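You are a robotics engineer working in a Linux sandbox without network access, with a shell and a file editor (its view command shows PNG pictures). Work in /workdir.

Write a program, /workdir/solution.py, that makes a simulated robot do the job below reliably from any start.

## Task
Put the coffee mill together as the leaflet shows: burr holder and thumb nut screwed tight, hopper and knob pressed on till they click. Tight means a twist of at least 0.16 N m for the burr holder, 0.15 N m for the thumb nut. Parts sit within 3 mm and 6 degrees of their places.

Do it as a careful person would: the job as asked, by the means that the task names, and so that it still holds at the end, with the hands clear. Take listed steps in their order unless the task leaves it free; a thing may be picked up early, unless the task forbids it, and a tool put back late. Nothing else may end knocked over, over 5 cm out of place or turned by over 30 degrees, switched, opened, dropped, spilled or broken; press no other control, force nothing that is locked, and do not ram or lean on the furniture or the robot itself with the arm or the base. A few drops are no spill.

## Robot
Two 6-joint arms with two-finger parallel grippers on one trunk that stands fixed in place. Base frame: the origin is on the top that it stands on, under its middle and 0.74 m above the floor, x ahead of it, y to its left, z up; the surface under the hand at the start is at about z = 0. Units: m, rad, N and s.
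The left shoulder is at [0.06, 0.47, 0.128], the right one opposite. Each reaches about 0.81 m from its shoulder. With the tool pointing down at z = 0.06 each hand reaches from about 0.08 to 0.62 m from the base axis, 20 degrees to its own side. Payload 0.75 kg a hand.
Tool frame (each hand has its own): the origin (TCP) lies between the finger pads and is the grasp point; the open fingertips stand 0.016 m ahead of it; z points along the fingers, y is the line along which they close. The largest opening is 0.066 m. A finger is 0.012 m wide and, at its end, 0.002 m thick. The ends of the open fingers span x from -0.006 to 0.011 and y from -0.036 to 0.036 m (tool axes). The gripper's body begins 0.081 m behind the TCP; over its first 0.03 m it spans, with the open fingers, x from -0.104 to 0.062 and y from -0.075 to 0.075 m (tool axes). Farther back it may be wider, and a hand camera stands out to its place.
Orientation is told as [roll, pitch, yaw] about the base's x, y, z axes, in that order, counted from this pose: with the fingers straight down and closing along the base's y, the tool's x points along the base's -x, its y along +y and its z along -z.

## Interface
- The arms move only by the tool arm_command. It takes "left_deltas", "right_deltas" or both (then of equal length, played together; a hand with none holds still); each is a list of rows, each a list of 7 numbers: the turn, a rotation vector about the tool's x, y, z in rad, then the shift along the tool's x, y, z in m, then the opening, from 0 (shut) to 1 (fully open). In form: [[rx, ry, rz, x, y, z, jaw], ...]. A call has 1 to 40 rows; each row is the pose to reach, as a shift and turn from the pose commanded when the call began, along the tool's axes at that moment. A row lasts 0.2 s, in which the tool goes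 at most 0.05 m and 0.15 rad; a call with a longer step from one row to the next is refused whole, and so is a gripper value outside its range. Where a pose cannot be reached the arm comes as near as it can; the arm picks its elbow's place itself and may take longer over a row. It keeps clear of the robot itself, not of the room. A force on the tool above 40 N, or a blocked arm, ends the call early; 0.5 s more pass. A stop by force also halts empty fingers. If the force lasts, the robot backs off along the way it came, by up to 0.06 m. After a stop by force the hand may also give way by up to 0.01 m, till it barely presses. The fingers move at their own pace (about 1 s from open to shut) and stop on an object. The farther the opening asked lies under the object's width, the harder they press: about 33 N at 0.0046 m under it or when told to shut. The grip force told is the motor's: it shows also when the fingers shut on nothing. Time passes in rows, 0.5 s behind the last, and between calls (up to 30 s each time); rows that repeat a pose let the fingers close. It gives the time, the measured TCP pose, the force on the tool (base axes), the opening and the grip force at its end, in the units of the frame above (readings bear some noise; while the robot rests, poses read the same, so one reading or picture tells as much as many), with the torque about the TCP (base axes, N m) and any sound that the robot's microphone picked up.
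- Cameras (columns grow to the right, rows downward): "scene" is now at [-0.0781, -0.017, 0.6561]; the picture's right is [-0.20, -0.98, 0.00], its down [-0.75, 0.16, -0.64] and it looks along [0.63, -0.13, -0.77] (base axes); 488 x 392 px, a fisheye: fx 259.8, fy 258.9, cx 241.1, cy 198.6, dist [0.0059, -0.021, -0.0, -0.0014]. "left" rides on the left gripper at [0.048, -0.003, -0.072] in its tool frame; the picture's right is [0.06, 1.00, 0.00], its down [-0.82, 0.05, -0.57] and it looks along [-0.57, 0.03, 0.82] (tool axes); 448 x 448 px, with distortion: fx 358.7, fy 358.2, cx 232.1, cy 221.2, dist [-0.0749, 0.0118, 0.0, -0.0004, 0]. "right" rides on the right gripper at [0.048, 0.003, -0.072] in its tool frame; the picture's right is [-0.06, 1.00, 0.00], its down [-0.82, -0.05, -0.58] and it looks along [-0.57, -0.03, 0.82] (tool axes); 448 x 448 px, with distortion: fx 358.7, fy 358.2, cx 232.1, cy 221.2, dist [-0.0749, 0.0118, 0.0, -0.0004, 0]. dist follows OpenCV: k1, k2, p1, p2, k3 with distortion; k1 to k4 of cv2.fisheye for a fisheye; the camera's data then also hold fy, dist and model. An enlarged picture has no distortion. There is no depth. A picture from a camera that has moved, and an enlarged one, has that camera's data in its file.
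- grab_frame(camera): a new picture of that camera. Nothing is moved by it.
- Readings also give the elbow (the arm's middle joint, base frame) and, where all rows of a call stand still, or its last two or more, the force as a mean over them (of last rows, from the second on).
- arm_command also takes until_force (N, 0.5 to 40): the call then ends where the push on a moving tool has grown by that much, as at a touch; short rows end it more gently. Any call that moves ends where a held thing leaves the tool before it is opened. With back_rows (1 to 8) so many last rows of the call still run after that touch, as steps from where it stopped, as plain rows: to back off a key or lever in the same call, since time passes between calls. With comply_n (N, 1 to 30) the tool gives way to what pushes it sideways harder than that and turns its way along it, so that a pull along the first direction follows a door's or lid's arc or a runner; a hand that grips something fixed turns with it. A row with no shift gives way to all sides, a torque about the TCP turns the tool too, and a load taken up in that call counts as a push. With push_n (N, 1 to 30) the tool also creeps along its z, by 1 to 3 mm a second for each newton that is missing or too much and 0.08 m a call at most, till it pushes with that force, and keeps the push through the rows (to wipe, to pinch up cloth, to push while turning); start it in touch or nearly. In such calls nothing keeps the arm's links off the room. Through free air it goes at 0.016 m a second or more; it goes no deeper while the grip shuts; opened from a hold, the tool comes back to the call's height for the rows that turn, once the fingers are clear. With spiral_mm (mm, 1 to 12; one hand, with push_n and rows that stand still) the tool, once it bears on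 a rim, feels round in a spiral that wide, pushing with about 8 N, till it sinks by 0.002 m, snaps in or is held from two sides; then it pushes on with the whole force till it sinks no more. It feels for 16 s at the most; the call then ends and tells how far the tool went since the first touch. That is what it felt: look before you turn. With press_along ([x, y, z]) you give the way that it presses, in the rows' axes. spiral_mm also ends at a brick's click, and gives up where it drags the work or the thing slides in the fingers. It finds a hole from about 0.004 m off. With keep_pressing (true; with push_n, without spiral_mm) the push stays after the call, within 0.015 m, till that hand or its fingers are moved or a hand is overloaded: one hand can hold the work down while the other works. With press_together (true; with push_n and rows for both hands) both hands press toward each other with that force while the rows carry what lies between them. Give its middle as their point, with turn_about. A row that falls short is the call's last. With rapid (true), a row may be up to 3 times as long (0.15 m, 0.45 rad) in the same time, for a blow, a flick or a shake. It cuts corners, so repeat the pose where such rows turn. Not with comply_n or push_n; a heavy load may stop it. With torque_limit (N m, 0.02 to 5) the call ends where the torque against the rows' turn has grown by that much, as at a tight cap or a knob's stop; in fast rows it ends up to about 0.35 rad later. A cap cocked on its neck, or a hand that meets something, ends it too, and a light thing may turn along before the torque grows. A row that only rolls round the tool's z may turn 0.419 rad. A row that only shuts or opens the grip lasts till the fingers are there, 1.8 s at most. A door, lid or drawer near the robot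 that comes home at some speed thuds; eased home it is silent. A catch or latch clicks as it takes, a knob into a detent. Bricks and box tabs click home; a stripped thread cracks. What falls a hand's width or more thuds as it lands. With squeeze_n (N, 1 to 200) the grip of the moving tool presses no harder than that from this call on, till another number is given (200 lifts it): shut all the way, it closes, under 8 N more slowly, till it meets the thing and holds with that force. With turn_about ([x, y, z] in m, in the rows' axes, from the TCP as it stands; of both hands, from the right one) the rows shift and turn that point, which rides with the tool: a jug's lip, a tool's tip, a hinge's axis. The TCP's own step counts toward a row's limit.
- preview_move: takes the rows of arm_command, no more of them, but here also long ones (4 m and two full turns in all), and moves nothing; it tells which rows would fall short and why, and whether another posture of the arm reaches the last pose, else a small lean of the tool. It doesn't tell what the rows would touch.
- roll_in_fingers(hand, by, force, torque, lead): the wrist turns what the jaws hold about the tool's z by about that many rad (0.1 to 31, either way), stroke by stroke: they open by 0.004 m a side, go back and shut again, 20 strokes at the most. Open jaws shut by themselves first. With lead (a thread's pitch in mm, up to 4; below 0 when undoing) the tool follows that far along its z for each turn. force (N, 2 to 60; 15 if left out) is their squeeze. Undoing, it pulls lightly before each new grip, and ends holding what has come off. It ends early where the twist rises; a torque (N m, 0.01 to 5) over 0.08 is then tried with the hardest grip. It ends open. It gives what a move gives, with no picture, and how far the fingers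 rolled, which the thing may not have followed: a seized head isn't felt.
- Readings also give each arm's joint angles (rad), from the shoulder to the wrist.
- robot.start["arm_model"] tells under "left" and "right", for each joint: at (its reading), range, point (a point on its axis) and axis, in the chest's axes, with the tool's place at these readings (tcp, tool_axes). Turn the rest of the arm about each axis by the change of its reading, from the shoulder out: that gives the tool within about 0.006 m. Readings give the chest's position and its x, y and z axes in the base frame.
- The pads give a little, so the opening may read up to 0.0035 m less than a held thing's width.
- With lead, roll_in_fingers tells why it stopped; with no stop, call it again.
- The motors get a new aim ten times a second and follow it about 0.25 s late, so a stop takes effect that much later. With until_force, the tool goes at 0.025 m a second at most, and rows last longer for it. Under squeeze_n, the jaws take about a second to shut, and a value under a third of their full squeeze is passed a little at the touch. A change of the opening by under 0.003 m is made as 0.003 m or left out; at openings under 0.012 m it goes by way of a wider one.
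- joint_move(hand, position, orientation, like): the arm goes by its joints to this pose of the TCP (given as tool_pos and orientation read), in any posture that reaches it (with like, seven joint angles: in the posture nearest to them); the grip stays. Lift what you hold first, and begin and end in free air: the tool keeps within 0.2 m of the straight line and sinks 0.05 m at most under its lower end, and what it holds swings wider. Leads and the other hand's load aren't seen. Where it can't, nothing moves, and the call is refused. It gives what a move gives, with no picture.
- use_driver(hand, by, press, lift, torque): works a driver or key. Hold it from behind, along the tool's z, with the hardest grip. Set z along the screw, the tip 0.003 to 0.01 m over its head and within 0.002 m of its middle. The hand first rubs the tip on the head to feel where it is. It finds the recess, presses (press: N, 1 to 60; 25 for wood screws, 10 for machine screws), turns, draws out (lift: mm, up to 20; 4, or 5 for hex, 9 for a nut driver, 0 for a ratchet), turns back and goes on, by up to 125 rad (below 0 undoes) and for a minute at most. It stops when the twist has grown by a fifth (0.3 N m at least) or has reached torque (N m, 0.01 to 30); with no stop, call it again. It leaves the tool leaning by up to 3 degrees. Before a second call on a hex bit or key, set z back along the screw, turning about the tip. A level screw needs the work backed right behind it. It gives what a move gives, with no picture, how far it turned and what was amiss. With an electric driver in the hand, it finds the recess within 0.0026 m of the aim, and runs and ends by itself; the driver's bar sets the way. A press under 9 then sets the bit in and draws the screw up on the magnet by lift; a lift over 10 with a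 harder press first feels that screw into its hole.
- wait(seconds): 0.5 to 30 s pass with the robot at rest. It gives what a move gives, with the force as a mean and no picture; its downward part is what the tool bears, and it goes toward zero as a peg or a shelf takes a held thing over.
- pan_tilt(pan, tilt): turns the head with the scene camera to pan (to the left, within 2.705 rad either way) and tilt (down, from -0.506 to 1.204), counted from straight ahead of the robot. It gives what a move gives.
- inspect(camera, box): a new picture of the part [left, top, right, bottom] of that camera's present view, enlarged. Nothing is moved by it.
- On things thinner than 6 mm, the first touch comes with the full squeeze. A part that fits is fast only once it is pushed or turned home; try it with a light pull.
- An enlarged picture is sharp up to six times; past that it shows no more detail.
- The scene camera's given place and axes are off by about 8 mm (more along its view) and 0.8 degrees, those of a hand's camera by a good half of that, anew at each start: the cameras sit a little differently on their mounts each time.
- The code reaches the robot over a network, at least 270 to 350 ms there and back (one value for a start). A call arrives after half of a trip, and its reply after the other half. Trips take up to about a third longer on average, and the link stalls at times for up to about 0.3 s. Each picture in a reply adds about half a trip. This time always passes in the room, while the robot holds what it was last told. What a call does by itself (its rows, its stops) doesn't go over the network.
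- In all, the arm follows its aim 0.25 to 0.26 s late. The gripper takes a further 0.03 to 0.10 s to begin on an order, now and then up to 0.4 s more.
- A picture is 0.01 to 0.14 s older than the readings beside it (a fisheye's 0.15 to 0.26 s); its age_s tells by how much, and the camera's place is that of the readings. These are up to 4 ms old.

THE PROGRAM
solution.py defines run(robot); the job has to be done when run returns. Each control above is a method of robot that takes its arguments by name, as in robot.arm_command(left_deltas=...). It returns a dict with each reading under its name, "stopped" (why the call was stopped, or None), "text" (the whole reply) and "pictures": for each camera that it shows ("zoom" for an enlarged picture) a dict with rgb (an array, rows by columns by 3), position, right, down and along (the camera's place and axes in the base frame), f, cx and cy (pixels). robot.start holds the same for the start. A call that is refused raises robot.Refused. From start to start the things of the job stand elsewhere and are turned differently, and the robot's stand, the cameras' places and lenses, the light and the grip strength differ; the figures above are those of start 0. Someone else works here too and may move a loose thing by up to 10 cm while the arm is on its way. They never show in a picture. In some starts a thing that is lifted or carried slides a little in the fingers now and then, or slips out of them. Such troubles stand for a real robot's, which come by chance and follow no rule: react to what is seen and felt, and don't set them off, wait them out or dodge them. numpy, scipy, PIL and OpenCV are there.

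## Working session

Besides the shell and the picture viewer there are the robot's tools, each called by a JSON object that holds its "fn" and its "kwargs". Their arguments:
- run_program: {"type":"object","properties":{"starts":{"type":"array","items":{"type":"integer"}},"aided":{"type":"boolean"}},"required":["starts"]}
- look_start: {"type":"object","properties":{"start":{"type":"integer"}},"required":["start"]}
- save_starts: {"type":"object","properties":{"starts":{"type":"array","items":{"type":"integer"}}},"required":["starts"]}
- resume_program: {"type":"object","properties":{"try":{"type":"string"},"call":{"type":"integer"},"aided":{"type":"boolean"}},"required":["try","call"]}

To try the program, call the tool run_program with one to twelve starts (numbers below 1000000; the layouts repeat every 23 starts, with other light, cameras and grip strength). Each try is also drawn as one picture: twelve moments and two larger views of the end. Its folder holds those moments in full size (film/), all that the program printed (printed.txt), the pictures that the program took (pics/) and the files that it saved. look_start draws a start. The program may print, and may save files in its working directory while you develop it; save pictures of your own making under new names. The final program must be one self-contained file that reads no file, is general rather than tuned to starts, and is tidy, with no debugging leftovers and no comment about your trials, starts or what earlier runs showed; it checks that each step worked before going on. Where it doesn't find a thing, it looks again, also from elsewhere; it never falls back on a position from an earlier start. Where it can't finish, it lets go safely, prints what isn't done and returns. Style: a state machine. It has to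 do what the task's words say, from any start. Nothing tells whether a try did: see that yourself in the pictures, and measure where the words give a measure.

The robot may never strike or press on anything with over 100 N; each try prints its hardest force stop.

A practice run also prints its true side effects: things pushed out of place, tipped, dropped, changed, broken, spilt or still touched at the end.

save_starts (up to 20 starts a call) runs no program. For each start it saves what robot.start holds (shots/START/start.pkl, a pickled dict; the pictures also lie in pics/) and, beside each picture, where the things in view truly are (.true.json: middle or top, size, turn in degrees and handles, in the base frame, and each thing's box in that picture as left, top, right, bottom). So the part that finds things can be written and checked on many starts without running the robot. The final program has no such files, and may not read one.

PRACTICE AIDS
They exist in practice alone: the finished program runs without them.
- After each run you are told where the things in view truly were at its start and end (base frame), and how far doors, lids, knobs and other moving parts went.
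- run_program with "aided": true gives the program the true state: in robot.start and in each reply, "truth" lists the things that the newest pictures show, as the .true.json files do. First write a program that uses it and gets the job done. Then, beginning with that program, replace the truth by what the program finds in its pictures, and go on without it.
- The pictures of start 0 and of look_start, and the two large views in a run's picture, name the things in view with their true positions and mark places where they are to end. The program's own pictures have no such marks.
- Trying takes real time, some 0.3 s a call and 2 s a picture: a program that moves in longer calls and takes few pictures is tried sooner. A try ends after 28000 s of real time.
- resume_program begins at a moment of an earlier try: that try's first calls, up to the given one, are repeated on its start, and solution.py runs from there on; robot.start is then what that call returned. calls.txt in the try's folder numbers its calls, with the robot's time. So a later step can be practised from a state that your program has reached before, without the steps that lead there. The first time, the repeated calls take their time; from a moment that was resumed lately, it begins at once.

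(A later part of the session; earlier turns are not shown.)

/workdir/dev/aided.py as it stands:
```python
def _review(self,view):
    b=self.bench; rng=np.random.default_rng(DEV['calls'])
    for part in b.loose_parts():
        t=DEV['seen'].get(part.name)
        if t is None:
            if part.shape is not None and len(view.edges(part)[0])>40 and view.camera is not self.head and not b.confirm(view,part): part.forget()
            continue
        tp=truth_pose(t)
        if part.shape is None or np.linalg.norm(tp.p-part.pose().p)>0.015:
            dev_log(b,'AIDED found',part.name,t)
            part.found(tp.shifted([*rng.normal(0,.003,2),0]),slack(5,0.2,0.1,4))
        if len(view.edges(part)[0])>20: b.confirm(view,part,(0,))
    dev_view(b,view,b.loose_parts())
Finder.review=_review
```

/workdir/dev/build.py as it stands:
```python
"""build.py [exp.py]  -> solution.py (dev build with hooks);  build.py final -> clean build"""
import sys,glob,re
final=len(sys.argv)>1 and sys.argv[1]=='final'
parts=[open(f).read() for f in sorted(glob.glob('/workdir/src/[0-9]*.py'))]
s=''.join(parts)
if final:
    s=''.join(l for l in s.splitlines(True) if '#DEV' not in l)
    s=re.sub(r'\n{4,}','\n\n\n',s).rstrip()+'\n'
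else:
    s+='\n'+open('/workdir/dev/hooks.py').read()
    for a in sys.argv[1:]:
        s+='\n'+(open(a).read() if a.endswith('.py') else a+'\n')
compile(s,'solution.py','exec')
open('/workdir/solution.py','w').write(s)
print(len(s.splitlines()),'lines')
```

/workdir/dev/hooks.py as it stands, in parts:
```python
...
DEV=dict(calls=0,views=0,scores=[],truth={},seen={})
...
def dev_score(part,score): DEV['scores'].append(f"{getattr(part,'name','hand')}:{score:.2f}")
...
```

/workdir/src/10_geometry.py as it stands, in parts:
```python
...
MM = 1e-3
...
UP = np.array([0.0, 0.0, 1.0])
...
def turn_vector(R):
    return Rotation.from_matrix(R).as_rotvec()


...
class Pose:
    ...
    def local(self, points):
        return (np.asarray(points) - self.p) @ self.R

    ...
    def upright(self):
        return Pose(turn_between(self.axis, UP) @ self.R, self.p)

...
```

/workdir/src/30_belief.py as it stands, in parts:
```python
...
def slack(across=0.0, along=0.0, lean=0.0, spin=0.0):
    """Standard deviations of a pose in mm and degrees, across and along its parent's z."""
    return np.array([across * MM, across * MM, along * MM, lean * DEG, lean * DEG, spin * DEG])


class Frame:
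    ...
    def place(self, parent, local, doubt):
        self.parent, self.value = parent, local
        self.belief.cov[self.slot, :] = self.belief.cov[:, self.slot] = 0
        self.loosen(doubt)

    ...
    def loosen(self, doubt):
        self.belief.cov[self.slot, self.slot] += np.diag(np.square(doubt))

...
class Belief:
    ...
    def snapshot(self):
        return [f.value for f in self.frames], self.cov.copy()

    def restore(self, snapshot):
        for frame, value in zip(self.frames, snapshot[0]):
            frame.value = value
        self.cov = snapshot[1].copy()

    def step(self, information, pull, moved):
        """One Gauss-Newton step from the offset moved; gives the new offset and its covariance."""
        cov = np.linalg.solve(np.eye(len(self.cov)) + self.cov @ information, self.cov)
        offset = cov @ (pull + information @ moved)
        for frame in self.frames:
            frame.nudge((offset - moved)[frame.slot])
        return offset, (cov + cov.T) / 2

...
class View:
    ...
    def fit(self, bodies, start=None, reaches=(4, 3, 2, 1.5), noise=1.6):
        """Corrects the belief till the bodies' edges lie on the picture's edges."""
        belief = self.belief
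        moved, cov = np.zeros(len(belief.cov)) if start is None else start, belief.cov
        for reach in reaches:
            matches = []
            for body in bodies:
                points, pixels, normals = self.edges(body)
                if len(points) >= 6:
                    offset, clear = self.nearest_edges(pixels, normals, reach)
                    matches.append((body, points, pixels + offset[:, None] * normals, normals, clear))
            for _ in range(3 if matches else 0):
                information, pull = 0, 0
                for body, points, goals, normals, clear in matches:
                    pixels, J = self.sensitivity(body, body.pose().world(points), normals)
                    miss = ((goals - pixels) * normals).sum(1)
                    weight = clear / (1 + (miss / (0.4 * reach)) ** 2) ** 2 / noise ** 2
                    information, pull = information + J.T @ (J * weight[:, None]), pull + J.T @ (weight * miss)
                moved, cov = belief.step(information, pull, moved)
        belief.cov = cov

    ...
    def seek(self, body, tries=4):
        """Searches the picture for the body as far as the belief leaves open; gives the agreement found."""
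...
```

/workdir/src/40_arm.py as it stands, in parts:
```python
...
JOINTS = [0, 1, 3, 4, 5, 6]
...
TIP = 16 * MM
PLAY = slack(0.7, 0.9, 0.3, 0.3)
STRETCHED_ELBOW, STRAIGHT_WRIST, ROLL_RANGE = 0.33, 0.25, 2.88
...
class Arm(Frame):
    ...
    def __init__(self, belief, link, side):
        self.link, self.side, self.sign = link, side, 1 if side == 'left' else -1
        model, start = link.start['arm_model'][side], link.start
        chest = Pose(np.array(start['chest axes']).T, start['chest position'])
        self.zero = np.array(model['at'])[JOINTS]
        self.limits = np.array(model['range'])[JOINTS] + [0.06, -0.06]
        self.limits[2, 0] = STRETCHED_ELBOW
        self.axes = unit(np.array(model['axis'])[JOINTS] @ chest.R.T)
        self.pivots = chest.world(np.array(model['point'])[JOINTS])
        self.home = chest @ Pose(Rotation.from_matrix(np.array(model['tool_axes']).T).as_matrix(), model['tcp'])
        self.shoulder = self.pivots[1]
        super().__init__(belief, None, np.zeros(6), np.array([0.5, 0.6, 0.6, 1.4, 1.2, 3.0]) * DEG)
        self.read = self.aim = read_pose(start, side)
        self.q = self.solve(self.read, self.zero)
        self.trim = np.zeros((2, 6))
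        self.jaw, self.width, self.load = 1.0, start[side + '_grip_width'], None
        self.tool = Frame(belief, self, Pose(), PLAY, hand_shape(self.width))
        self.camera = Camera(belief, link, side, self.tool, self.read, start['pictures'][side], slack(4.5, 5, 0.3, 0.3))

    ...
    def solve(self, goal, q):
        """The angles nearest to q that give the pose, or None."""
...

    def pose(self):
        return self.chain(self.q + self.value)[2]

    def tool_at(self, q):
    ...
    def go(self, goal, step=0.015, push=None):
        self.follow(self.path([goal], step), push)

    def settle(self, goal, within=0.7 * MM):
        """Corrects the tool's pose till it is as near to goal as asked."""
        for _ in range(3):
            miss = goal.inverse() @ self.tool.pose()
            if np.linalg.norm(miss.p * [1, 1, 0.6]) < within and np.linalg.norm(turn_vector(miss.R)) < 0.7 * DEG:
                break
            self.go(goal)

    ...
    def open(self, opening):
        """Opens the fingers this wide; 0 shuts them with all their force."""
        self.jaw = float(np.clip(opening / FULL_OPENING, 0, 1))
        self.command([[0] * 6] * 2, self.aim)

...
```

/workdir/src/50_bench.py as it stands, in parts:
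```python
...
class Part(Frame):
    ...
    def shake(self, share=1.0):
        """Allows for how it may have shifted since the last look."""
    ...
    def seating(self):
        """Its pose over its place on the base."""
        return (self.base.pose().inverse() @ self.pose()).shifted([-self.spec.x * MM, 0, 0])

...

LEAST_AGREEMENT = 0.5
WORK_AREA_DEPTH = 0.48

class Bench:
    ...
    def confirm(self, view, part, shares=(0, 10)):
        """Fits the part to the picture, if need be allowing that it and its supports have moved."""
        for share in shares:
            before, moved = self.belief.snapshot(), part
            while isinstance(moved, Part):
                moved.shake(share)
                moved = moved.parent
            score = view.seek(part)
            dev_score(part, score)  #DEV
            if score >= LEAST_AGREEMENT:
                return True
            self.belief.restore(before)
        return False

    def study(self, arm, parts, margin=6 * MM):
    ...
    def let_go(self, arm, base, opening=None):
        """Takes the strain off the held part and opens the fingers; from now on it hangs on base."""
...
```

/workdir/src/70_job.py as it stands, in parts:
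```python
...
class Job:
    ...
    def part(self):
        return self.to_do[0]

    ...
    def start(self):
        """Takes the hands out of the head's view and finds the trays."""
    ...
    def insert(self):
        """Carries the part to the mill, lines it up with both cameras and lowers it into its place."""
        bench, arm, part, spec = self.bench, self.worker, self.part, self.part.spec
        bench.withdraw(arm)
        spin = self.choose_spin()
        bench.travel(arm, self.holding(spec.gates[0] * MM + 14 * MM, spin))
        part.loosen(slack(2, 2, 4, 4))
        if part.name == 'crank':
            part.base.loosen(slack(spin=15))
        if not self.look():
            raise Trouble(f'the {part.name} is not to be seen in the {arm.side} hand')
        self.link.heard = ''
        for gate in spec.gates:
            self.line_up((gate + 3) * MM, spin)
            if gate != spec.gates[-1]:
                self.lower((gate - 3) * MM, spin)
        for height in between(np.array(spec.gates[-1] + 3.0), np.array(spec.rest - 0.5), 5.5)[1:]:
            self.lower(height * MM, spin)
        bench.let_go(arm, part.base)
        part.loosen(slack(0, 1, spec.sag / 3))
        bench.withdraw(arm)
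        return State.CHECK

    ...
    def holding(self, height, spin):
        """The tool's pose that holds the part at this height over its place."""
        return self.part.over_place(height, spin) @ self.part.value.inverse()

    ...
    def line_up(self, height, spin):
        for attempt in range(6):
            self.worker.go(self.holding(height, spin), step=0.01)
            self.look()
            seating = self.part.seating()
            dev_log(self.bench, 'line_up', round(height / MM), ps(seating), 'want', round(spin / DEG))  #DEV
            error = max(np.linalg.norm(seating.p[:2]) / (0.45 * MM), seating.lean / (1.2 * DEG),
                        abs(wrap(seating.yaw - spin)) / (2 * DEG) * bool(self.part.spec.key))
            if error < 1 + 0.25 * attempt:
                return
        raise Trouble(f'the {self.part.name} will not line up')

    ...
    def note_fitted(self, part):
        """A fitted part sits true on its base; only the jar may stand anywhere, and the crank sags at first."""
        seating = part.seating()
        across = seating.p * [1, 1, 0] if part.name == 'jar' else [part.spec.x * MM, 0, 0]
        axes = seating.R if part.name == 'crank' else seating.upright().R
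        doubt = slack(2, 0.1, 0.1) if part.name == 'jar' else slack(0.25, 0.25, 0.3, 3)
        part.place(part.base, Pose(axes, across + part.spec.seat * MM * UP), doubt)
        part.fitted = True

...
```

View /tmp/m.png

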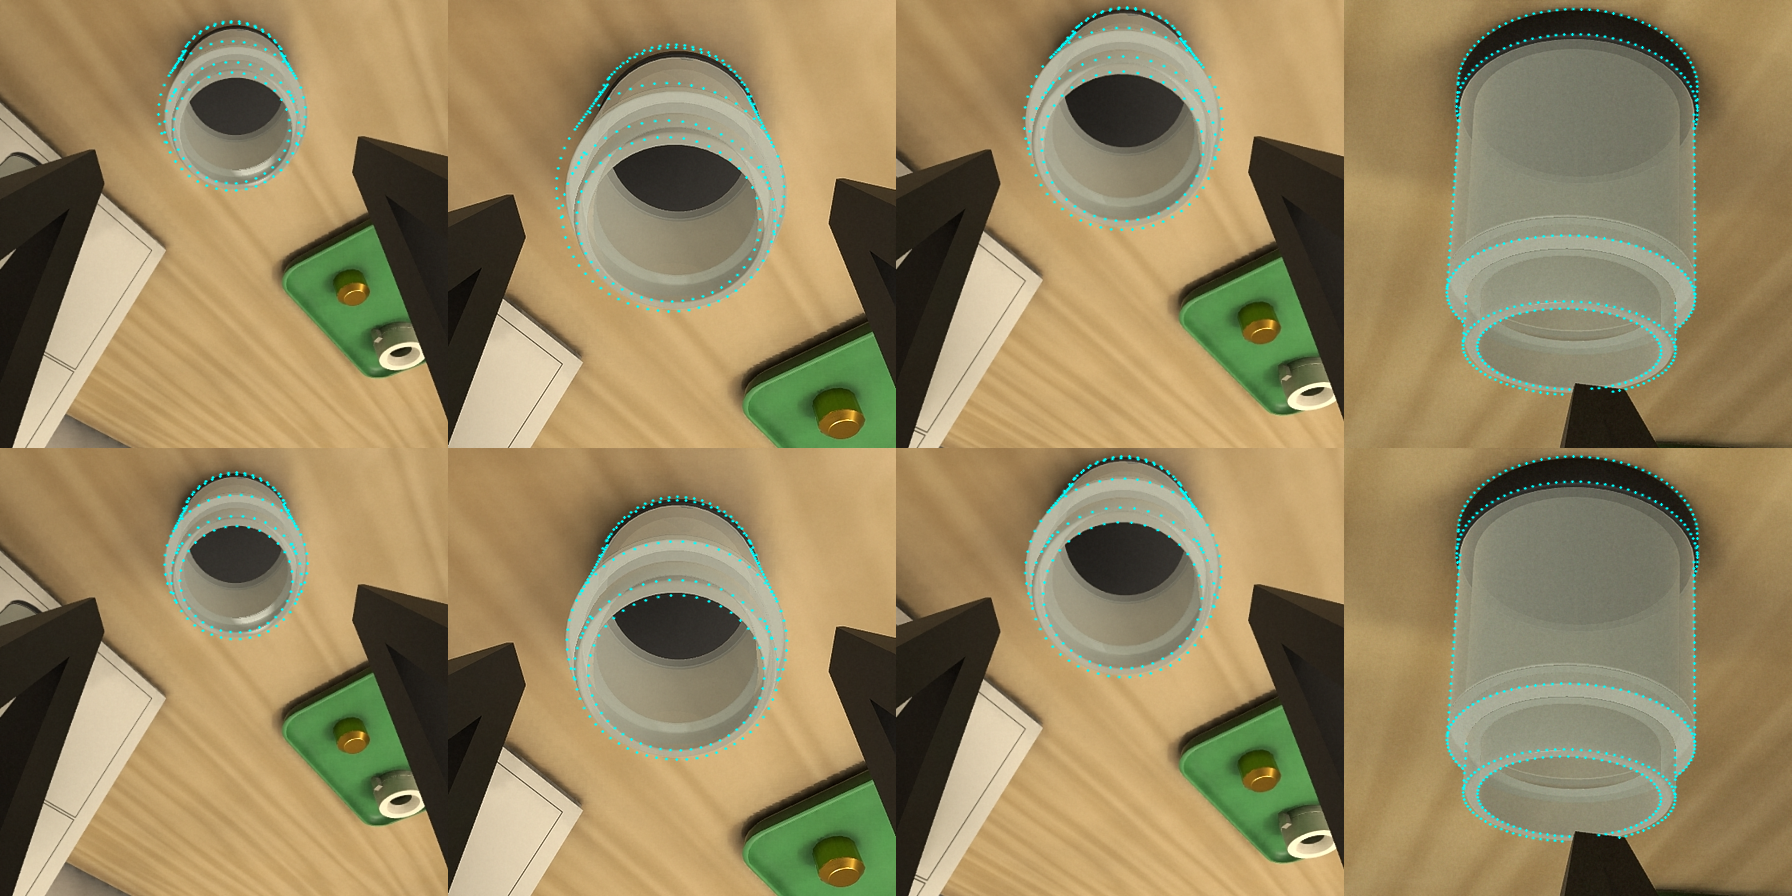

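```bash
cd /workdir; python3 - <<'E'
def sub(p,a,b):
    s=open(p).read(); assert s.count(a)==1,(p,a,s.count(a)); open(p,'w').write(s.replace(a,b))
sub('src/40_arm.py',"        self.q = self.solve(self.read, self.zero)\n","        self.q = np.array(start[side + '_joint angles'])[JOINTS]\n")
sub('src/40_arm.py',"PLAY = slack(0.7, 0.9, 0.3, 0.3)","PLAY = slack(1.0, 1.6, 0.4, 0.35)")
sub('src/30_belief.py','''                    information, pull = information + J.T @ (J * weight[:, None]), pull + J.T @ (weight * miss)
''','''                    # A shape is never exact: its outline may be a little too large or shifted as a whole.
                    bias = np.c_[0.005 * ((pixels - pixels.mean(0)) * normals).sum(1), 0.25 * normals]
                    leak = np.linalg.solve(np.eye(3) + bias.T * weight @ bias, bias.T * weight)
                    gain = J.T * weight - J.T * weight @ bias @ leak
                    information, pull = information + gain @ J, pull + gain @ miss
''')
sub('src/30_belief.py','''    def pose(self):
        return self.parent.pose() @ self.value if self.parent else self.value
''','''    def tie(self, local, doubt):
        """Takes in that the frame is known to lie at this pose; all that was measured with it follows."""
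        information, miss = np.zeros(len(self.belief.cov)), np.zeros(len(self.belief.cov))
        information[self.slot] = 1 / np.square(doubt)
        miss[self.slot] = np.r_[local.p - self.value.p, turn_vector(local.R @ self.value.R.T)]
        self.belief.cov = self.belief.step(np.diag(information), information * miss, 0 * miss)[1]

    def pose(self):
        return self.parent.pose() @ self.value if self.parent else self.value
''')
sub('src/50_bench.py','''        for share in shares:
            before, moved = self.belief.snapshot(), part
            while isinstance(moved, Part):
                moved.shake(share)
                moved = moved.parent
            score = view.seek(part)
            dev_score(part, score)  #DEV
            if score >= LEAST_AGREEMENT:
                return True
            self.belief.restore(before)
        return False
''','''        best = before = self.belief.snapshot()
        needed = LEAST_AGREEMENT
        for share in shares:
            moved = part
            while isinstance(moved, Part):
                moved.shake(share)
                moved = moved.parent
            if view.camera.parent:
                view.camera.parent.loosen(share / 6 * PLAY)
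            score = view.seek(part)
            dev_score(part, score)  #DEV
            if score >= needed:
                best, needed = self.belief.snapshot(), score + 0.08
            self.belief.restore(before)
            if score > GOOD_AGREEMENT:
                break
        self.belief.restore(best)
        return best is not before
''')
sub('src/50_bench.py',"LEAST_AGREEMENT = 0.5\n","LEAST_AGREEMENT, GOOD_AGREEMENT = 0.5, 0.68\n")
sub('src/50_bench.py',"allowing that it and its supports have moved.","allowing that it, its supports or the camera have moved.")
sub('src/70_job.py','''            self.worker.go(self.holding(height, spin), step=0.01)
''','''            self.worker.go(self.holding(height, spin), step=0.01)
            self.worker.settle(self.holding(height, spin), 0.5 * MM)
''')
sub('src/70_job.py','''        bench.let_go(arm, part.base)
        part.loosen(slack(0, 1, spec.sag / 3))
''','''        bench.let_go(arm, part.base)
        part.loosen(slack(0, 1.5, spec.sag / 3))
''')
sub('src/70_job.py','''        across = seating.p * [1, 1, 0] if part.name == 'jar' else [part.spec.x * MM, 0, 0]
        axes = seating.R if part.name == 'crank' else seating.upright().R
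        doubt = slack(2, 0.1, 0.1) if part.name == 'jar' else slack(0.25, 0.25, 0.3, 3)
        part.place(part.base, Pose(axes, across + part.spec.seat * MM * UP), doubt)
''','''        across, lean = {'jar': (100, 0.05), 'spindle': (0.3, 0.5), 'crank': (0.3, 20)}.get(part.name, (0.2, 0.2))
        part.tie(Pose(seating.upright().R, np.array([part.spec.x, 0, part.spec.seat]) * MM), slack(across, 0.1, lean, 90))
''')
E
python3 dev/build.py dev/aided.py
```

```text
1687 lines
```

{"fn": "run_program", "kwargs": {"starts": [6,8,2,9,13,0], "aided": true}}

```text
start 6: the program ran to its end; ended at 1238 s after 574 calls; force stops 0; side effects: none; picture: runs/028_start6/film.png
truly, at the start (base frame, m): coffee mill jar middle [0.334, -0.191, 0.036], turned 137.0 degrees; mill spindle middle [0.374, -0.401, 0.045], turned 101.0 degrees; ring burr middle [0.363, 0.026, 0.015], turned 93.0 degrees; mill crank middle [0.299, -0.468, 0.017], turned -75.0 degrees; burr holder middle [0.247, -0.01, 0.019], turned 63.0 degrees; mill hopper middle [0.389, -0.489, 0.029], turned 101.0 degrees; thumb nut middle [0.326, -0.053, 0.013], turned 63.0 degrees; crank knob middle [0.285, 0.072, 0.021], turned 63.0 degrees; dish tray middle [0.304, 0.009, 0.006], turned -117.0 degrees; leaflet middle [0.575, -0.32, 0.133], turned -88.0 degrees; dish tray middle [0.34, -0.459, 0.006], turned -79.0 degrees
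truly, at the end (base frame, m): coffee mill jar middle [0.103, -0.118, 0.03], turned -154.0 degrees; mill spindle middle [0.374, -0.401, 0.045], turned 101.0 degrees; ring burr middle [0.368, 0.025, 0.015], turned 95.0 degrees; mill crank middle [0.299, -0.468, 0.017], turned -75.0 degrees; burr holder middle [0.12, -0.153, 0.03], turned 25.0 degrees; mill hopper middle [0.389, -0.489, 0.029], turned 101.0 degrees; thumb nut middle [0.334, -0.055, 0.013], turned 65.0 degrees; crank knob middle [0.289, 0.069, 0.021], turned 65.0 degrees; checked tea towel middle [0.309, 0.445, 0.021], its own corners [[0.298, 0.449, 0.001], [0.382, 0.511, 0.001], [0.266, 0.534, 0.001], [0.289, 0.278, 0.001]], 29% lying open; dish tray middle [0.34, -0.459, 0.006], turned -79.0 degrees; leaflet middle [0.575, -0.32, 0.133], turned -88.0 degrees; dish tray middle [0.31, 0.006, 0.006], turned -115.0 degrees
fasten: the holder does not come tight
fasten: the holder does not come tight
fasten: the right hand has missed the holder
check: the holder is not on the mill
search: the right arm was stopped on its way
insert: the holder will not line up
insert: the holder will not line up
insert: the holder will not line up
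insert: the holder will not line up
Not done: holder, spindle, ring, hopper, crank, nut, knob

start 8: the program ran to its end; ended at 3634 s after 2456 calls; force stops 0; side effects: none; picture: runs/028_start8/film.png
truly, at the start (base frame, m): coffee mill jar middle [0.37, -0.016, 0.036], turned -16.0 degrees; mill spindle middle [0.38, -0.238, 0.045], turned 98.0 degrees; ring burr middle [0.374, 0.238, 0.015], turned 122.0 degrees; mill crank middle [0.3, -0.3, 0.017], turned -78.0 degrees; burr holder middle [0.29, 0.151, 0.019], turned 92.0 degrees; mill hopper middle [0.389, -0.328, 0.029], turned 98.0 degrees; thumb nut middle [0.38, 0.152, 0.013], turned 92.0 degrees; crank knob middle [0.284, 0.241, 0.021], turned 92.0 degrees; leaflet middle [0.582, -0.155, 0.133], turned -87.0 degrees; dish tray middle [0.33, 0.195, 0.006], turned -88.0 degrees; dish tray middle [0.342, -0.294, 0.006], turned -82.0 degrees; checked tea towel middle [0.309, 0.595, 0.021], its own corners [[0.298, 0.599, 0.001], [0.382, 0.661, 0.001], [0.266, 0.684, 0.001], [0.289, 0.428, 0.001]], 29% lying open
truly, at the end (base frame, m): coffee mill jar middle [0.197, 0.044, 0.036], turned 162.0 degrees; mill spindle middle [0.38, -0.238, 0.045], turned 98.0 degrees; ring burr middle [0.374, 0.238, 0.015], turned 122.0 degrees; mill crank middle [0.3, -0.3, 0.017], turned -78.0 degrees; burr holder middle [0.197, 0.044, 0.074], turned -166.0 degrees; mill hopper middle [0.389, -0.328, 0.029], turned 98.0 degrees; thumb nut middle [0.38, 0.152, 0.013], turned 92.0 degrees; crank knob middle [0.284, 0.241, 0.021], turned 92.0 degrees; dish tray middle [0.342, -0.294, 0.006], turned -82.0 degrees; dish tray middle [0.33, 0.195, 0.006], turned -88.0 degrees; leaflet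 middle [0.582, -0.155, 0.133], turned -87.0 degrees; checked tea towel middle [0.309, 0.595, 0.021], its own corners [[0.298, 0.599, 0.001], [0.382, 0.661, 0.001], [0.266, 0.684, 0.001], [0.289, 0.428, 0.001]], 29% lying open
fasten: the holder does not come tight
fasten: the holder does not come tight
fasten: the left hand has missed the holder
fasten: the holder does not come tight
fasten: the holder does not come tight
fasten: the holder does not come tight
fasten: the holder does not come tight
fasten: the holder does not come tight
fasten: the holder does not come tight
Not done: holder, spindle, ring, hopper, crank, nut, knob

start 2: the program ran to its end; ended at 1431 s after 649 calls; force stops 0; side effects: none; picture: runs/028_start2/film.png
truly, at the start (base frame, m): coffee mill jar middle [0.295, -0.132, 0.036], turned 67.0 degrees; mill spindle middle [0.403, -0.272, 0.045], turned 73.0 degrees; ring burr middle [0.372, 0.181, 0.015], turned 142.0 degrees; mill crank middle [0.305, -0.294, 0.017], turned -103.0 degrees; burr holder middle [0.323, 0.071, 0.019], turned 112.0 degrees; mill hopper middle [0.373, -0.357, 0.029], turned 73.0 degrees; thumb nut middle [0.407, 0.102, 0.013], turned 112.0 degrees; crank knob middle [0.286, 0.153, 0.021], turned 112.0 degrees; dish tray middle [0.346, 0.125, 0.006], turned -68.0 degrees; dish tray middle [0.345, -0.306, 0.006], turned -107.0 degrees; leaflet middle [0.592, -0.2, 0.133], turned -86.0 degrees
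truly, at the end (base frame, m): coffee mill jar middle [0.167, 0.006, 0.036], turned -26.0 degrees; mill spindle middle [0.166, 0.006, 0.118], turned -25.0 degrees; ring burr middle [0.165, 0.006, 0.099], turned 31.0 degrees; mill crank middle [0.127, 0.02, 0.146], turned 161.0 degrees; burr holder middle [0.167, 0.006, 0.074], turned -76.0 degrees; mill hopper middle [0.167, 0.006, 0.102], turned 63.0 degrees; thumb nut middle [0.165, 0.006, 0.156], turned -49.0 degrees; crank knob middle [0.286, 0.153, 0.021], turned 112.0 degrees; dish tray middle [0.345, -0.306, 0.006], turned -107.0 degrees; dish tray middle [0.346, 0.125, 0.006], turned -68.0 degrees; leaflet middle [0.592, -0.2, 0.133], turned -86.0 degrees; checked tea towel middle [0.309, 0.545, 0.021], its own corners [[0.298, 0.549, 0.001], [0.382, 0.611, 0.001], [0.266, 0.634, 0.001], [0.289, 0.378, 0.001]], 29% lying open
holder: tight, 0.27 N m at the wrist
nut: tight, 0.27 N m at the wrist
fasten: the left hand has no free way to [ 0.11 -0.12  0.14]
check: the nut is not on the mill
prepare: the crank is not under the left hand
prepare: the crank is not under the left hand
prepare: the crank is not under the left hand
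prepare: the crank is not under the left hand
prepare: the crank is not under the left hand
prepare: the crank is not under the left hand
Not done: nut, knob

start 9: the program ran to its end; ended at 1263 s after 601 calls; force stops 0; side effects: none; picture: runs/028_start9/film.png
truly, at the start (base frame, m): coffee mill jar middle [0.283, -0.161, 0.036], turned 149.0 degrees; mill spindle middle [0.376, -0.373, 0.045], turned 83.0 degrees; ring burr middle [0.356, 0.094, 0.015], turned 143.0 degrees; mill crank middle [0.283, -0.413, 0.017], turned -93.0 degrees; burr holder middle [0.309, -0.017, 0.019], turned 113.0 degrees; mill hopper middle [0.362, -0.462, 0.029], turned 83.0 degrees; thumb nut middle [0.393, 0.016, 0.013], turned 113.0 degrees; crank knob middle [0.271, 0.064, 0.021], turned 113.0 degrees; dish tray middle [0.331, 0.038, 0.006], turned -67.0 degrees; dish tray middle [0.325, -0.417, 0.006], turned -97.0 degrees; leaflet middle [0.597, -0.286, 0.133], turned -96.0 degrees; checked tea towel middle [0.309, 0.445, 0.021], its own corners [[0.298, 0.449, 0.001], [0.382, 0.511, 0.001], [0.266, 0.534, 0.001], [0.289, 0.278, 0.001]], 29% lying open
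truly, at the end (base frame, m): coffee mill jar middle [0.092, -0.109, 0.03], turned -144.0 degrees; mill spindle middle [0.376, -0.373, 0.045], turned 83.0 degrees; ring burr middle [0.356, 0.094, 0.015], turned 143.0 degrees; mill crank middle [0.283, -0.413, 0.017], turned -93.0 degrees; burr holder middle [0.116, -0.14, 0.029], turned -140.0 degrees; mill hopper middle [0.362, -0.462, 0.029], turned 83.0 degrees; thumb nut middle [0.393, 0.016, 0.013], turned 113.0 degrees; crank knob middle [0.271, 0.064, 0.021], turned 113.0 degrees; leaflet middle [0.597, -0.286, 0.133], turned -96.0 degrees; checked tea towel middle [0.309, 0.445, 0.021], its own corners [[0.298, 0.449, 0.001], [0.382, 0.511, 0.001], [0.266, 0.534, 0.001], [0.289, 0.278, 0.001]], 29% lying open; dish tray middle [0.325, -0.417, 0.006], turned -97.0 degrees; dish tray middle [0.331, 0.038, 0.006], turned -67.0 degrees
fasten: the holder does not come tight
fasten: the holder does not come tight
fasten: the right hand has missed the holder
check: the holder is not on the mill
pick: the left hand has missed the holder
check: the holder is not on the mill
insert: the holder will not line up
check: the holder is not on the mill
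Not done: holder, spindle, ring, hopper, crank, nut, knob

start 13: the program ran to its end; ended at 2014 s after 1041 calls; force stops 0; side effects: none; picture: runs/028_start13/film.png
truly, at the start (base frame, m): coffee mill jar middle [0.334, -0.035, 0.036], turned 61.0 degrees; mill spindle middle [0.402, -0.262, 0.045], turned 74.0 degrees; ring burr middle [0.391, 0.244, 0.015], turned 120.0 degrees; mill crank middle [0.305, -0.287, 0.017], turned -102.0 degrees; burr holder middle [0.304, 0.16, 0.019], turned 90.0 degrees; mill hopper middle [0.375, -0.348, 0.029], turned 74.0 degrees; thumb nut middle [0.394, 0.157, 0.013], turned 90.0 degrees; crank knob middle [0.301, 0.25, 0.021], turned 90.0 degrees; dish tray middle [0.346, 0.202, 0.006], turned -90.0 degrees; leaflet middle [0.596, 0.053, 0.133], turned -88.0 degrees; dish tray middle [0.345, -0.298, 0.006], turned -106.0 degrees; checked tea towel middle [0.309, 0.595, 0.021], its own corners [[0.298, 0.599, 0.001], [0.382, 0.661, 0.001], [0.266, 0.684, 0.001], [0.289, 0.428, 0.001]], 29% lying open
truly, at the end (base frame, m): coffee mill jar middle [0.152, -0.005, 0.036], turned 102.0 degrees; mill spindle middle [0.153, -0.005, 0.118], turned 173.0 degrees; ring burr middle [0.152, -0.005, 0.087], turned -116.0 degrees; mill crank middle [0.194, -0.006, 0.147], turned -1.0 degrees; burr holder middle [0.152, -0.005, 0.074], turned 64.0 degrees; mill hopper middle [0.152, -0.005, 0.102], turned 49.0 degrees; thumb nut middle [0.153, -0.005, 0.155], turned 149.0 degrees; crank knob middle [0.233, -0.007, 0.156], turned 143.0 degrees; dish tray middle [0.345, -0.298, 0.006], turned -106.0 degrees; dish tray middle [0.346, 0.202, 0.006], turned -90.0 degrees; checked tea towel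 middle [0.309, 0.595, 0.021], its own corners [[0.298, 0.599, 0.001], [0.382, 0.661, 0.001], [0.266, 0.684, 0.001], [0.289, 0.428, 0.001]], 29% lying open; leaflet middle [0.596, 0.053, 0.133], turned -88.0 degrees
fasten: the holder does not come tight
holder: tight, 0.30 N m at the wrist
nut: tight, 0.26 N m at the wrist
The mill is put together.

start 0: the program ran to its end; ended at 2563 s after 1180 calls; force stops 0; side effects: none; picture: runs/028_start0/film.png
truly, at the start (base frame, m): coffee mill jar middle [0.342, -0.188, 0.036], turned 24.0 degrees; mill spindle middle [0.369, -0.361, 0.045], turned 81.0 degrees; ring burr middle [0.379, 0.129, 0.015], turned 122.0 degrees; mill crank middle [0.275, -0.397, 0.017], turned -95.0 degrees; burr holder middle [0.296, 0.041, 0.019], turned 92.0 degrees; mill hopper middle [0.352, -0.449, 0.029], turned 81.0 degrees; thumb nut middle [0.386, 0.042, 0.013], turned 92.0 degrees; crank knob middle [0.289, 0.131, 0.021], turned 92.0 degrees; dish tray middle [0.336, 0.085, 0.006], turned -88.0 degrees; leaflet middle [0.59, -0.186, 0.133], turned -80.0 degrees; dish tray middle [0.317, -0.403, 0.006], turned -99.0 degrees; checked tea towel middle [0.309, 0.495, 0.021], its own corners [[0.298, 0.499, 0.001], [0.382, 0.561, 0.001], [0.266, 0.584, 0.001], [0.289, 0.328, 0.001]], 29% lying open
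truly, at the end (base frame, m): coffee mill jar middle [0.119, 0.032, 0.036], turned 89.0 degrees; mill spindle middle [0.12, 0.032, 0.118], turned -156.0 degrees; ring burr middle [0.119, 0.031, 0.099], turned 10.0 degrees; mill crank middle [0.141, -0.005, 0.146], turned -60.0 degrees; burr holder middle [0.119, 0.032, 0.074], turned 60.0 degrees; mill hopper middle [0.119, 0.032, 0.102], turned 40.0 degrees; thumb nut middle [0.121, 0.03, 0.156], turned 91.0 degrees; crank knob middle [0.289, 0.131, 0.021], turned 92.0 degrees; dish tray middle [0.317, -0.403, 0.006], turned -99.0 degrees; checked tea towel middle [0.309, 0.495, 0.021], its own corners [[0.298, 0.499, 0.001], [0.382, 0.561, 0.001], [0.266, 0.584, 0.001], [0.289, 0.328, 0.001]], 29% lying open; leaflet middle [0.59, -0.186, 0.133], turned -80.0 degrees; dish tray middle [0.336, 0.085, 0.006], turned -88.0 degrees
fasten: the holder does not come tight
holder: tight, 0.30 N m at the wrist
nut: tight, 0.30 N m at the wrist
insert: the nut will not line up
insert: the nut will not line up
insert: the nut will not line up
insert: the nut will not line up
insert: the nut will not line up
pick: the nut is not under the left hand
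Not done: nut, knob
```

```bash
cd /workdir; dev/l 028_start13 'AIDED| v[0-9]|travel' 150 | sed -n '14,75p'
```

```text
[ 65 168.0] STATE CHECK jar right cpu 46
[ 67 168.0] SEATING jar True [-0.2, -0.6, -1.0] lean [0.3, -0.1] yaw 0.3
[ 67 168.0] STATE PREPARE holder right cpu 49
[ 68 178.2] STATE PICK holder left cpu 49
[ 74 189.1] miss grip left [-0.02 -0.21 -0.35] [ 0.11 -0.17 -0.14] F [0.2, -1.5, 0.6] T [0.04, -0.01, 0.0]
[ 75 192.1] width holder 0.0486 30.5
[ 76 192.1] STATE INSERT holder left cpu 52
[ 86 214.8] line_up 75 [0.4, -0.3, 75.7] lean [-1.6, -0.1] yaw 131.2 want 135
[ 92 232.0] line_up 75 [0.4, -0.2, 75.6] lean [0.2, 0.1] yaw 135.0 want 135
[ 94 240.7] lower 69.8 [-0.1, -0.7, 71.0] lean [0.2, 0.4] yaw 135.2 F [0.6, -5.8, 0.6] T [0.11, -0.02, 0.03]
[ 96 247.1] lower 64.5 [0.1, -0.1, 64.5] lean [-0.3, -0.0] yaw 135.1 F [0.6, -0.3, -0.7] T [-0.11, -0.05, 0.02]
[ 99 256.4] STATE CHECK holder left cpu 80
[101 256.4] SEATING holder False [-0.1, -0.4, 64.6] lean [-0.2, 0.1] yaw 134.8
[101 256.4] STATE FASTEN holder left cpu 82
[108 275.1] miss grip left [-0.27 0.59 -0.25] [ 0.14 0.13 -0.11] F [-1.3, 2.9, -1.3] T [-0.12, -0.02, -0.02]
[109 277.3] width holder 0.0486 31.1
[114 292.8] stroke True 1.39 [0.2, -0.4, 61.1] lean [0.7, -0.5] yaw 171.9 F [0.2, 2.4, 9.2] T [-0.28, -0.07, 0.04] -2.772320622088545
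[121 310.4] miss grip left [-0.12 -0.01 -0.19] [-0.04 -0.07 -0. ] F [-0.3, 1.8, -1.0] T [-0.04, -0.06, 0.01]
[122 312.4] width holder 0.049 30.8
[127 327.7] stroke False 0.51 [-0.2, -0.4, 58.8] lean [1.2, -0.2] yaw -101.3 F [-1.1, 3.9, 8.2] T [-0.16, -0.1, 0.22] -2.7575765241686647
[129 340.2] tighten F [-0.2, 2.2, 19.3] T [-0.24, -0.06, 0.06] -2.7659993258697417
[130 341.6] tighten F [-0.6, 1.9, 16.9] T [-0.2, -0.04, 0.13] -2.772609930970735
[131 342.9] tighten F [-1.1, 2.2, 17.1] T [-0.18, -0.08, 0.22] -2.7823858603543514
[132 344.1] tighten F [0.7, -2.6, 21.1] T [0.1, -0.04, 0.23] -2.796232114008622
[133 345.5] tighten F [-0.5, 2.0, 16.4] T [-0.21, -0.07, 0.2] -2.8094786975329322
[134 346.7] tighten F [1.1, -4.1, 20.7] T [0.12, -0.08, 0.22] -2.8294645951199744
[135 348.0] tighten F [-0.4, 0.7, 17.4] T [-0.23, -0.09, 0.22] -2.8380570824671043
[136 349.3] tighten F [0.8, -3.9, 21.0] T [0.07, -0.05, 0.24] -2.8591796441219977
[137 350.6] tighten F [-0.2, 0.7, 17.0] T [-0.24, -0.04, 0.22] -2.8686263714360534
[138 351.9] tighten F [1.2, 1.0, 16.8] T [-0.22, -0.08, 0.26] -2.884266107338476
[139 353.3] tighten F [0.6, 0.3, 18.7] T [-0.12, -0.01, 0.16] -2.8934009906743
[140 354.6] tighten F [1.7, -3.4, 22.5] T [0.08, -0.04, 0.19] -2.905975196131326
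[141 355.9] tighten F [-0.1, 0.2, 15.6] T [-0.26, -0.12, 0.23] -2.913841769165723
[142 357.1] tighten F [0.1, 2.4, 16.0] T [-0.27, -0.07, 0.24] -2.931772885896934
[143 358.4] tighten F [1.5, -3.7, 20.6] T [0.11, -0.06, 0.27] -2.9509024789963214
[144 359.7] tighten F [0.3, -3.6, 21.3] T [0.09, -0.06, 0.19] -2.9577845976864223
[145 361.0] tighten F [-0.2, 1.8, 15.6] T [-0.26, -0.07, 0.24] -2.9662185926679694
[152 375.2] miss grip left [-0.09 -0.06 -0.62] [-0.02 -0.13 0.08] F [0.5, -0.6, -0.7] T [-0.16, -0.07, 0.02]
[153 377.0] width holder 0.0486 30.5
[155] stopped: stopped in row 3 (left hand): the torque grew by the amount asked; the commanded pose is now the measured one heard: None
[158 381.9] stroke False -0.34 [0.2, -0.3, 58.7] lean [-0.0, -0.2] yaw -124.6 F [-0.2, -2.4, 0.1] T [0.05, 0.0, 0.04] 2.636346048990015
[160 389.2] tighten F [-0.8, -1.0, 20.4] T [-0.13, 0.01, 0.05] 2.6338365430215824
[161 390.5] tighten F [-0.4, 3.0, 17.1] T [-0.2, -0.08, 0.29] 2.6269397397373564
[162 391.8] tighten F [-0.8, 3.2, 17.2] T [-0.16, -0.05, 0.15] 2.620042237077592
[163 393.1] tighten F [-0.8, 1.9, 19.4] T [-0.1, -0.01, 0.25] 2.6100485222152643
[164 394.3] tighten F [-1.1, 2.1, 18.8] T [-0.13, -0.05, 0.28] 2.599060823215852
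[165 395.6] tighten F [-1.4, 2.3, 19.6] T [-0.11, -0.01, 0.16] 2.5911835912551355
[166 397.0] tighten F [-0.5, 1.2, 19.2] T [-0.12, -0.05, 0.28] 2.582680900948474
[167 398.3] tighten F [-1.8, 1.7, 20.2] T [-0.12, -0.04, 0.21] 2.5744447226074203
[168 399.7] tighten F [-0.4, 2.7, 17.2] T [-0.22, -0.09, 0.27] 2.562527063365878
[169 401.1] tighten F [-1.3, 2.4, 17.6] T [-0.24, -0.06, 0.15] 2.5556384535144328
[170 402.3] tighten F [-0.3, 1.7, 17.7] T [-0.22, -0.09, 0.21] 2.5467849315018847
[171 403.6] tighten F [-0.4, 1.0, 19.2] T [-0.19, -0.07, 0.29] 2.5320270515887655
[172 404.9] tighten F [0.2, 0.9, 19.4] T [-0.19, -0.09, 0.13] 2.5241565216190187
[173 406.1] tighten F [0.1, 1.6, 18.3] T [-0.2, -0.04, 0.26] 2.518253351673937
[174 407.4] tighten F [-0.3, -2.0, 21.0] T [-0.09, -0.06, 0.25] 2.509275391461179
[175 408.6] tighten F [-0.3, 1.9, 17.5] T [-0.21, -0.08, 0.24] 2.497540797670362
[176 409.9] tighten F [-1.5, 2.4, 17.1] T [-0.2, -0.07, 0.3] 2.4805080327502615
[177 411.2] tighten F [-1.4, 2.5, 17.5] T [-0.2, -0.08, 0.14] 2.473106493027735
[178 412.5] tighten F [-0.2, -1.3, 20.8] T [-0.12, -0.09, 0.25] 2.4651824504108486
[179 413.7] tighten F [-0.9, 4.1, 18.2] T [-0.18, -0.1, 0.32] 2.445493322007058
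[180 415.1] tighten F [-1.2, 2.7, 17.1] T [-0.25, -0.06, 0.1] 2.436443569692505
```

```bash
cd /workdir; dev/l 028_start2 'AIDED|travel' 150 | awk '/STATE PREPARE ring/,/STATE PREPARE crank/' | grep -v 'STATE P' | head -90
```

```text
[194 438.4] v064_l ring:0.92
[196 441.2] v065_l ring:0.88
[198 443.8] v066_l ring:0.86
[200 447.9] miss grip left [-0.04 0.03 0.46] [-0.03 0.16 -0.35] F [0.7, -0.7, -0.5] T [0.02, -0.04, -0.03]
[201 449.5] width ring 0.0388 28.2
[202 449.5] v067_l ring:0.85
[202 449.5] STATE INSERT ring left cpu 98
[205 457.6] v068_r holder:0.76 spindle:0.74 ring:0.78
[206 457.6] v069_l holder:0.75 spindle:0.62 spindle:0.70 ring:0.82
[210 465.9] v070_r holder:0.77 spindle:0.77 ring:0.74
[211 465.9] v071_l holder:0.76 spindle:0.72 ring:0.81
[211 465.9] line_up 103 [0.3, 0.6, 102.6] lean [0.3, -0.1] yaw 179.8 want 180
[214 471.9] v072_r holder:0.80 spindle:0.71 ring:0.67 ring:0.72
[215 471.9] v073_l holder:0.74 spindle:0.72 ring:0.82
[215 471.9] line_up 103 [-0.1, -0.1, 103.0] lean [0.1, 0.0] yaw -179.8 want 180
[217 476.8] v074_r holder:0.80 spindle:0.69 ring:0.71
[217 476.8] lower 97.0 [0.2, -0.4, 98.0] lean [-0.1, 0.2] yaw 179.9 F [-0.9, -2.5, 0.2] T [-0.02, -0.01, -0.01]
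[222 485.9] v075_r holder:0.74 spindle:0.67 spindle:0.70 ring:0.81
[223 485.9] v076_l holder:0.76 spindle:0.74 ring:0.83
[223 485.9] line_up 32 [0.1, 0.3, 32.6] lean [-0.2, -0.1] yaw -179.3 want 180
[225 490.6] v077_r holder:0.70 spindle:0.79 ring:0.85
[225 490.6] lower 26.8 [0.5, 0.1, 27.8] lean [-0.2, -0.1] yaw 179.9 F [0.5, -1.9, -0.5] T [-0.04, -0.07, 0.01]
[227 493.9] v078_r holder:0.66 holder:0.67 spindle:0.87 ring:0.89
[227 493.9] lower 21.7 [0.3, -0.1, 22.6] lean [-0.2, -0.0] yaw 179.7 F [-0.5, -1.1, -1.0] T [-0.04, -0.07, -0.03]
[229 497.6] v079_r holder:0.66 holder:0.67 spindle:0.81 ring:0.94
[229 497.6] lower 16.5 [0.3, -0.4, 17.3] lean [-0.0, -0.0] yaw 179.8 F [-0.7, 0.8, -1.3] T [-0.08, -0.07, -0.02]
[232 506.3] STATE CHECK ring left cpu 109
[233 506.3] v080_r holder:0.75 spindle:0.74 ring:0.92
[234 506.3] v081_l holder:0.74 spindle:0.76 ring:0.97
[234 506.3] SEATING ring True [0.1, -0.5, 17.1] lean [-0.0, -0.1] yaw -179.8
[237 517.2] v082_r hopper:0.96
[239 520.0] v083_r hopper:0.91
[241 523.7] v084_r hopper:0.93
[243 527.8] miss grip right [-0.3 -0.13 -0.52] [ 0.03 0.03 -0.07] F [-0.3, 0.0, -1.4] T [0.0, -0.06, 0.04]
[244 529.7] width hopper 0.0578 28.2
[245 529.7] v085_r hopper:0.93
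[245 529.7] STATE INSERT hopper right cpu 112
[248 540.0] v086_l holder:0.83 spindle:0.77 hopper:0.95
[249 540.0] v087_r holder:0.68 spindle:0.79 hopper:0.95
[253 548.1] v088_l holder:0.84 spindle:0.81 hopper:0.81
[254 548.1] v089_r holder:0.75 spindle:0.75 hopper:0.94
[254 548.1] line_up 103 [-0.1, -0.3, 102.7] lean [0.1, 0.1] yaw 135.2 want 135
[256 552.3] v090_l holder:0.80 spindle:0.84 hopper:0.81
[256 552.3] lower 97.0 [1.0, -0.7, 97.1] lean [-0.1, 0.2] yaw 135.1 F [-1.1, -2.7, -2.5] T [0.1, 0.02, -0.01]
[261 561.0] v091_l holder:0.76 spindle:0.86 hopper:0.77
[262 561.0] v092_r holder:0.63 holder:0.68 spindle:0.77 hopper:0.94
[262 561.0] line_up 61 [-0.7, 0.1, 61.7] lean [0.5, 0.0] yaw 135.1 want 135
[267 570.4] v093_l holder:0.80 spindle:0.80 hopper:0.78
[268 570.4] v094_r holder:0.55 holder:0.58 spindle:0.67 spindle:0.74 hopper:0.93
[268 570.4] line_up 61 [-0.3, 0.8, 61.6] lean [0.2, -0.0] yaw 133.2 want 135
[271 577.1] v095_l holder:0.78 spindle:0.80 hopper:0.71
[272 577.1] v096_r holder:0.63 holder:0.64 spindle:0.79 hopper:0.92
[272 577.1] line_up 61 [-0.3, -0.0, 61.5] lean [0.1, 0.1] yaw 134.8 want 135
[274 582.4] v097_l holder:0.76 spindle:0.43 spindle:0.63 hopper:0.84
[274 582.4] lower 55.0 [-1.3, 0.1, 54.8] lean [0.2, 0.1] yaw 135.2 F [1.5, 3.6, 1.5] T [-0.09, 0.0, 0.03]
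[279 590.7] v098_l holder:0.63 holder:0.74 spindle:0.00 spindle:0.00 hopper:0.82
[280 590.7] v099_r holder:0.75 spindle:0.63 spindle:0.71 hopper:0.91
[280 590.7] line_up 36 [1.0, -0.9, 34.3] lean [0.1, 0.1] yaw 134.6 want 135
[285 601.2] v100_l holder:0.79 spindle:0.00 spindle:0.00 hopper:0.82
[286 601.2] v101_r holder:0.62 holder:0.63 spindle:0.76 hopper:0.93
[286 601.2] line_up 36 [-0.1, 0.7, 37.1] lean [0.3, 0.0] yaw 132.2 want 135
[291 610.9] v102_l holder:0.76 spindle:0.00 spindle:0.00 hopper:0.81
[292 610.9] v103_r holder:0.65 holder:0.70 spindle:0.74 hopper:0.90
[292 610.9] line_up 36 [0.6, -0.1, 36.6] lean [-0.0, -0.1] yaw 135.0 want 135
[294 615.6] v104_l holder:0.78 spindle:0.00 spindle:0.00 hopper:0.81
[294 615.6] lower 31.4 [-0.3, -0.8, 31.2] lean [0.1, 0.3] yaw 134.9 F [-0.3, 0.5, -1.2] T [-0.01, -0.03, 0.0]
[296 618.4] v105_l holder:0.77 spindle:0.00 spindle:0.00 hopper:0.85
[296 618.4] lower 26.9 [1.2, -0.2, 25.6] lean [-0.0, -0.0] yaw 135.0 F [0.6, -1.2, -0.7] T [-0.1, 0.03, 0.02]
[298 621.3] v106_l holder:0.74 spindle:0.00 spindle:0.00 hopper:0.83
[298 621.3] lower 22.4 [0.5, -0.9, 20.7] lean [-0.0, 0.2] yaw 134.9 F [-0.2, -3.8, -3.0] T [0.07, -0.01, 0.0]
[300 624.5] v107_l holder:0.74 spindle:0.00 spindle:0.00 hopper:0.84
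[300 624.5] lower 17.8 [0.8, -0.6, 18.9] lean [0.1, 0.2] yaw 135.0 F [-0.2, -4.4, -1.7] T [0.1, -0.03, -0.01]
[303 632.3] STATE CHECK hopper right cpu 133
[304 632.3] v108_l holder:0.74 spindle:0.64 spindle:0.75 hopper:0.81
[305 632.3] v109_r holder:0.64 holder:0.63 spindle:0.71 hopper:0.95
[305 632.3] SEATING hopper False [-0.0, -0.1, 18.5] lean [0.4, 0.3] yaw 135.1
[305 632.3] STATE FASTEN hopper right cpu 137
[308 640.8] v110_l holder:0.70 spindle:0.83 hopper:0.84
[309 640.8] v111_r holder:0.61 holder:0.64 spindle:0.82 hopper:0.93
[314 652.9] press 8 F [-0.1, 0.6, 6.0] T [-0.02, 0.06, -0.01] 
[315 654.8] press 16 F [-0.1, -0.3, 14.9] T [0.06, 0.02, 0.01] 
[316 656.7] press 19 F [-0.2, 1.3, 18.8] T [0.0, 0.03, -0.02] 
[317] stopped: None heard: snap
[317 658.6] press 22 F [0.9, 3.2, 20.7] T [0.08, 0.08, -0.01] snap
[319 663.4] STATE CHECK hopper right cpu 139
[320 663.4] v112_l holder:0.63 holder:0.72 spindle:0.56 spindle:0.73 hopper:0.76
[321 663.4] v113_r holder:0.68 holder:0.67 spindle:0.71 hopper:0.89
[321 663.4] SEATING hopper True [0.1, 0.1, 17.9] lean [0.1, 0.1] yaw 135.1
```

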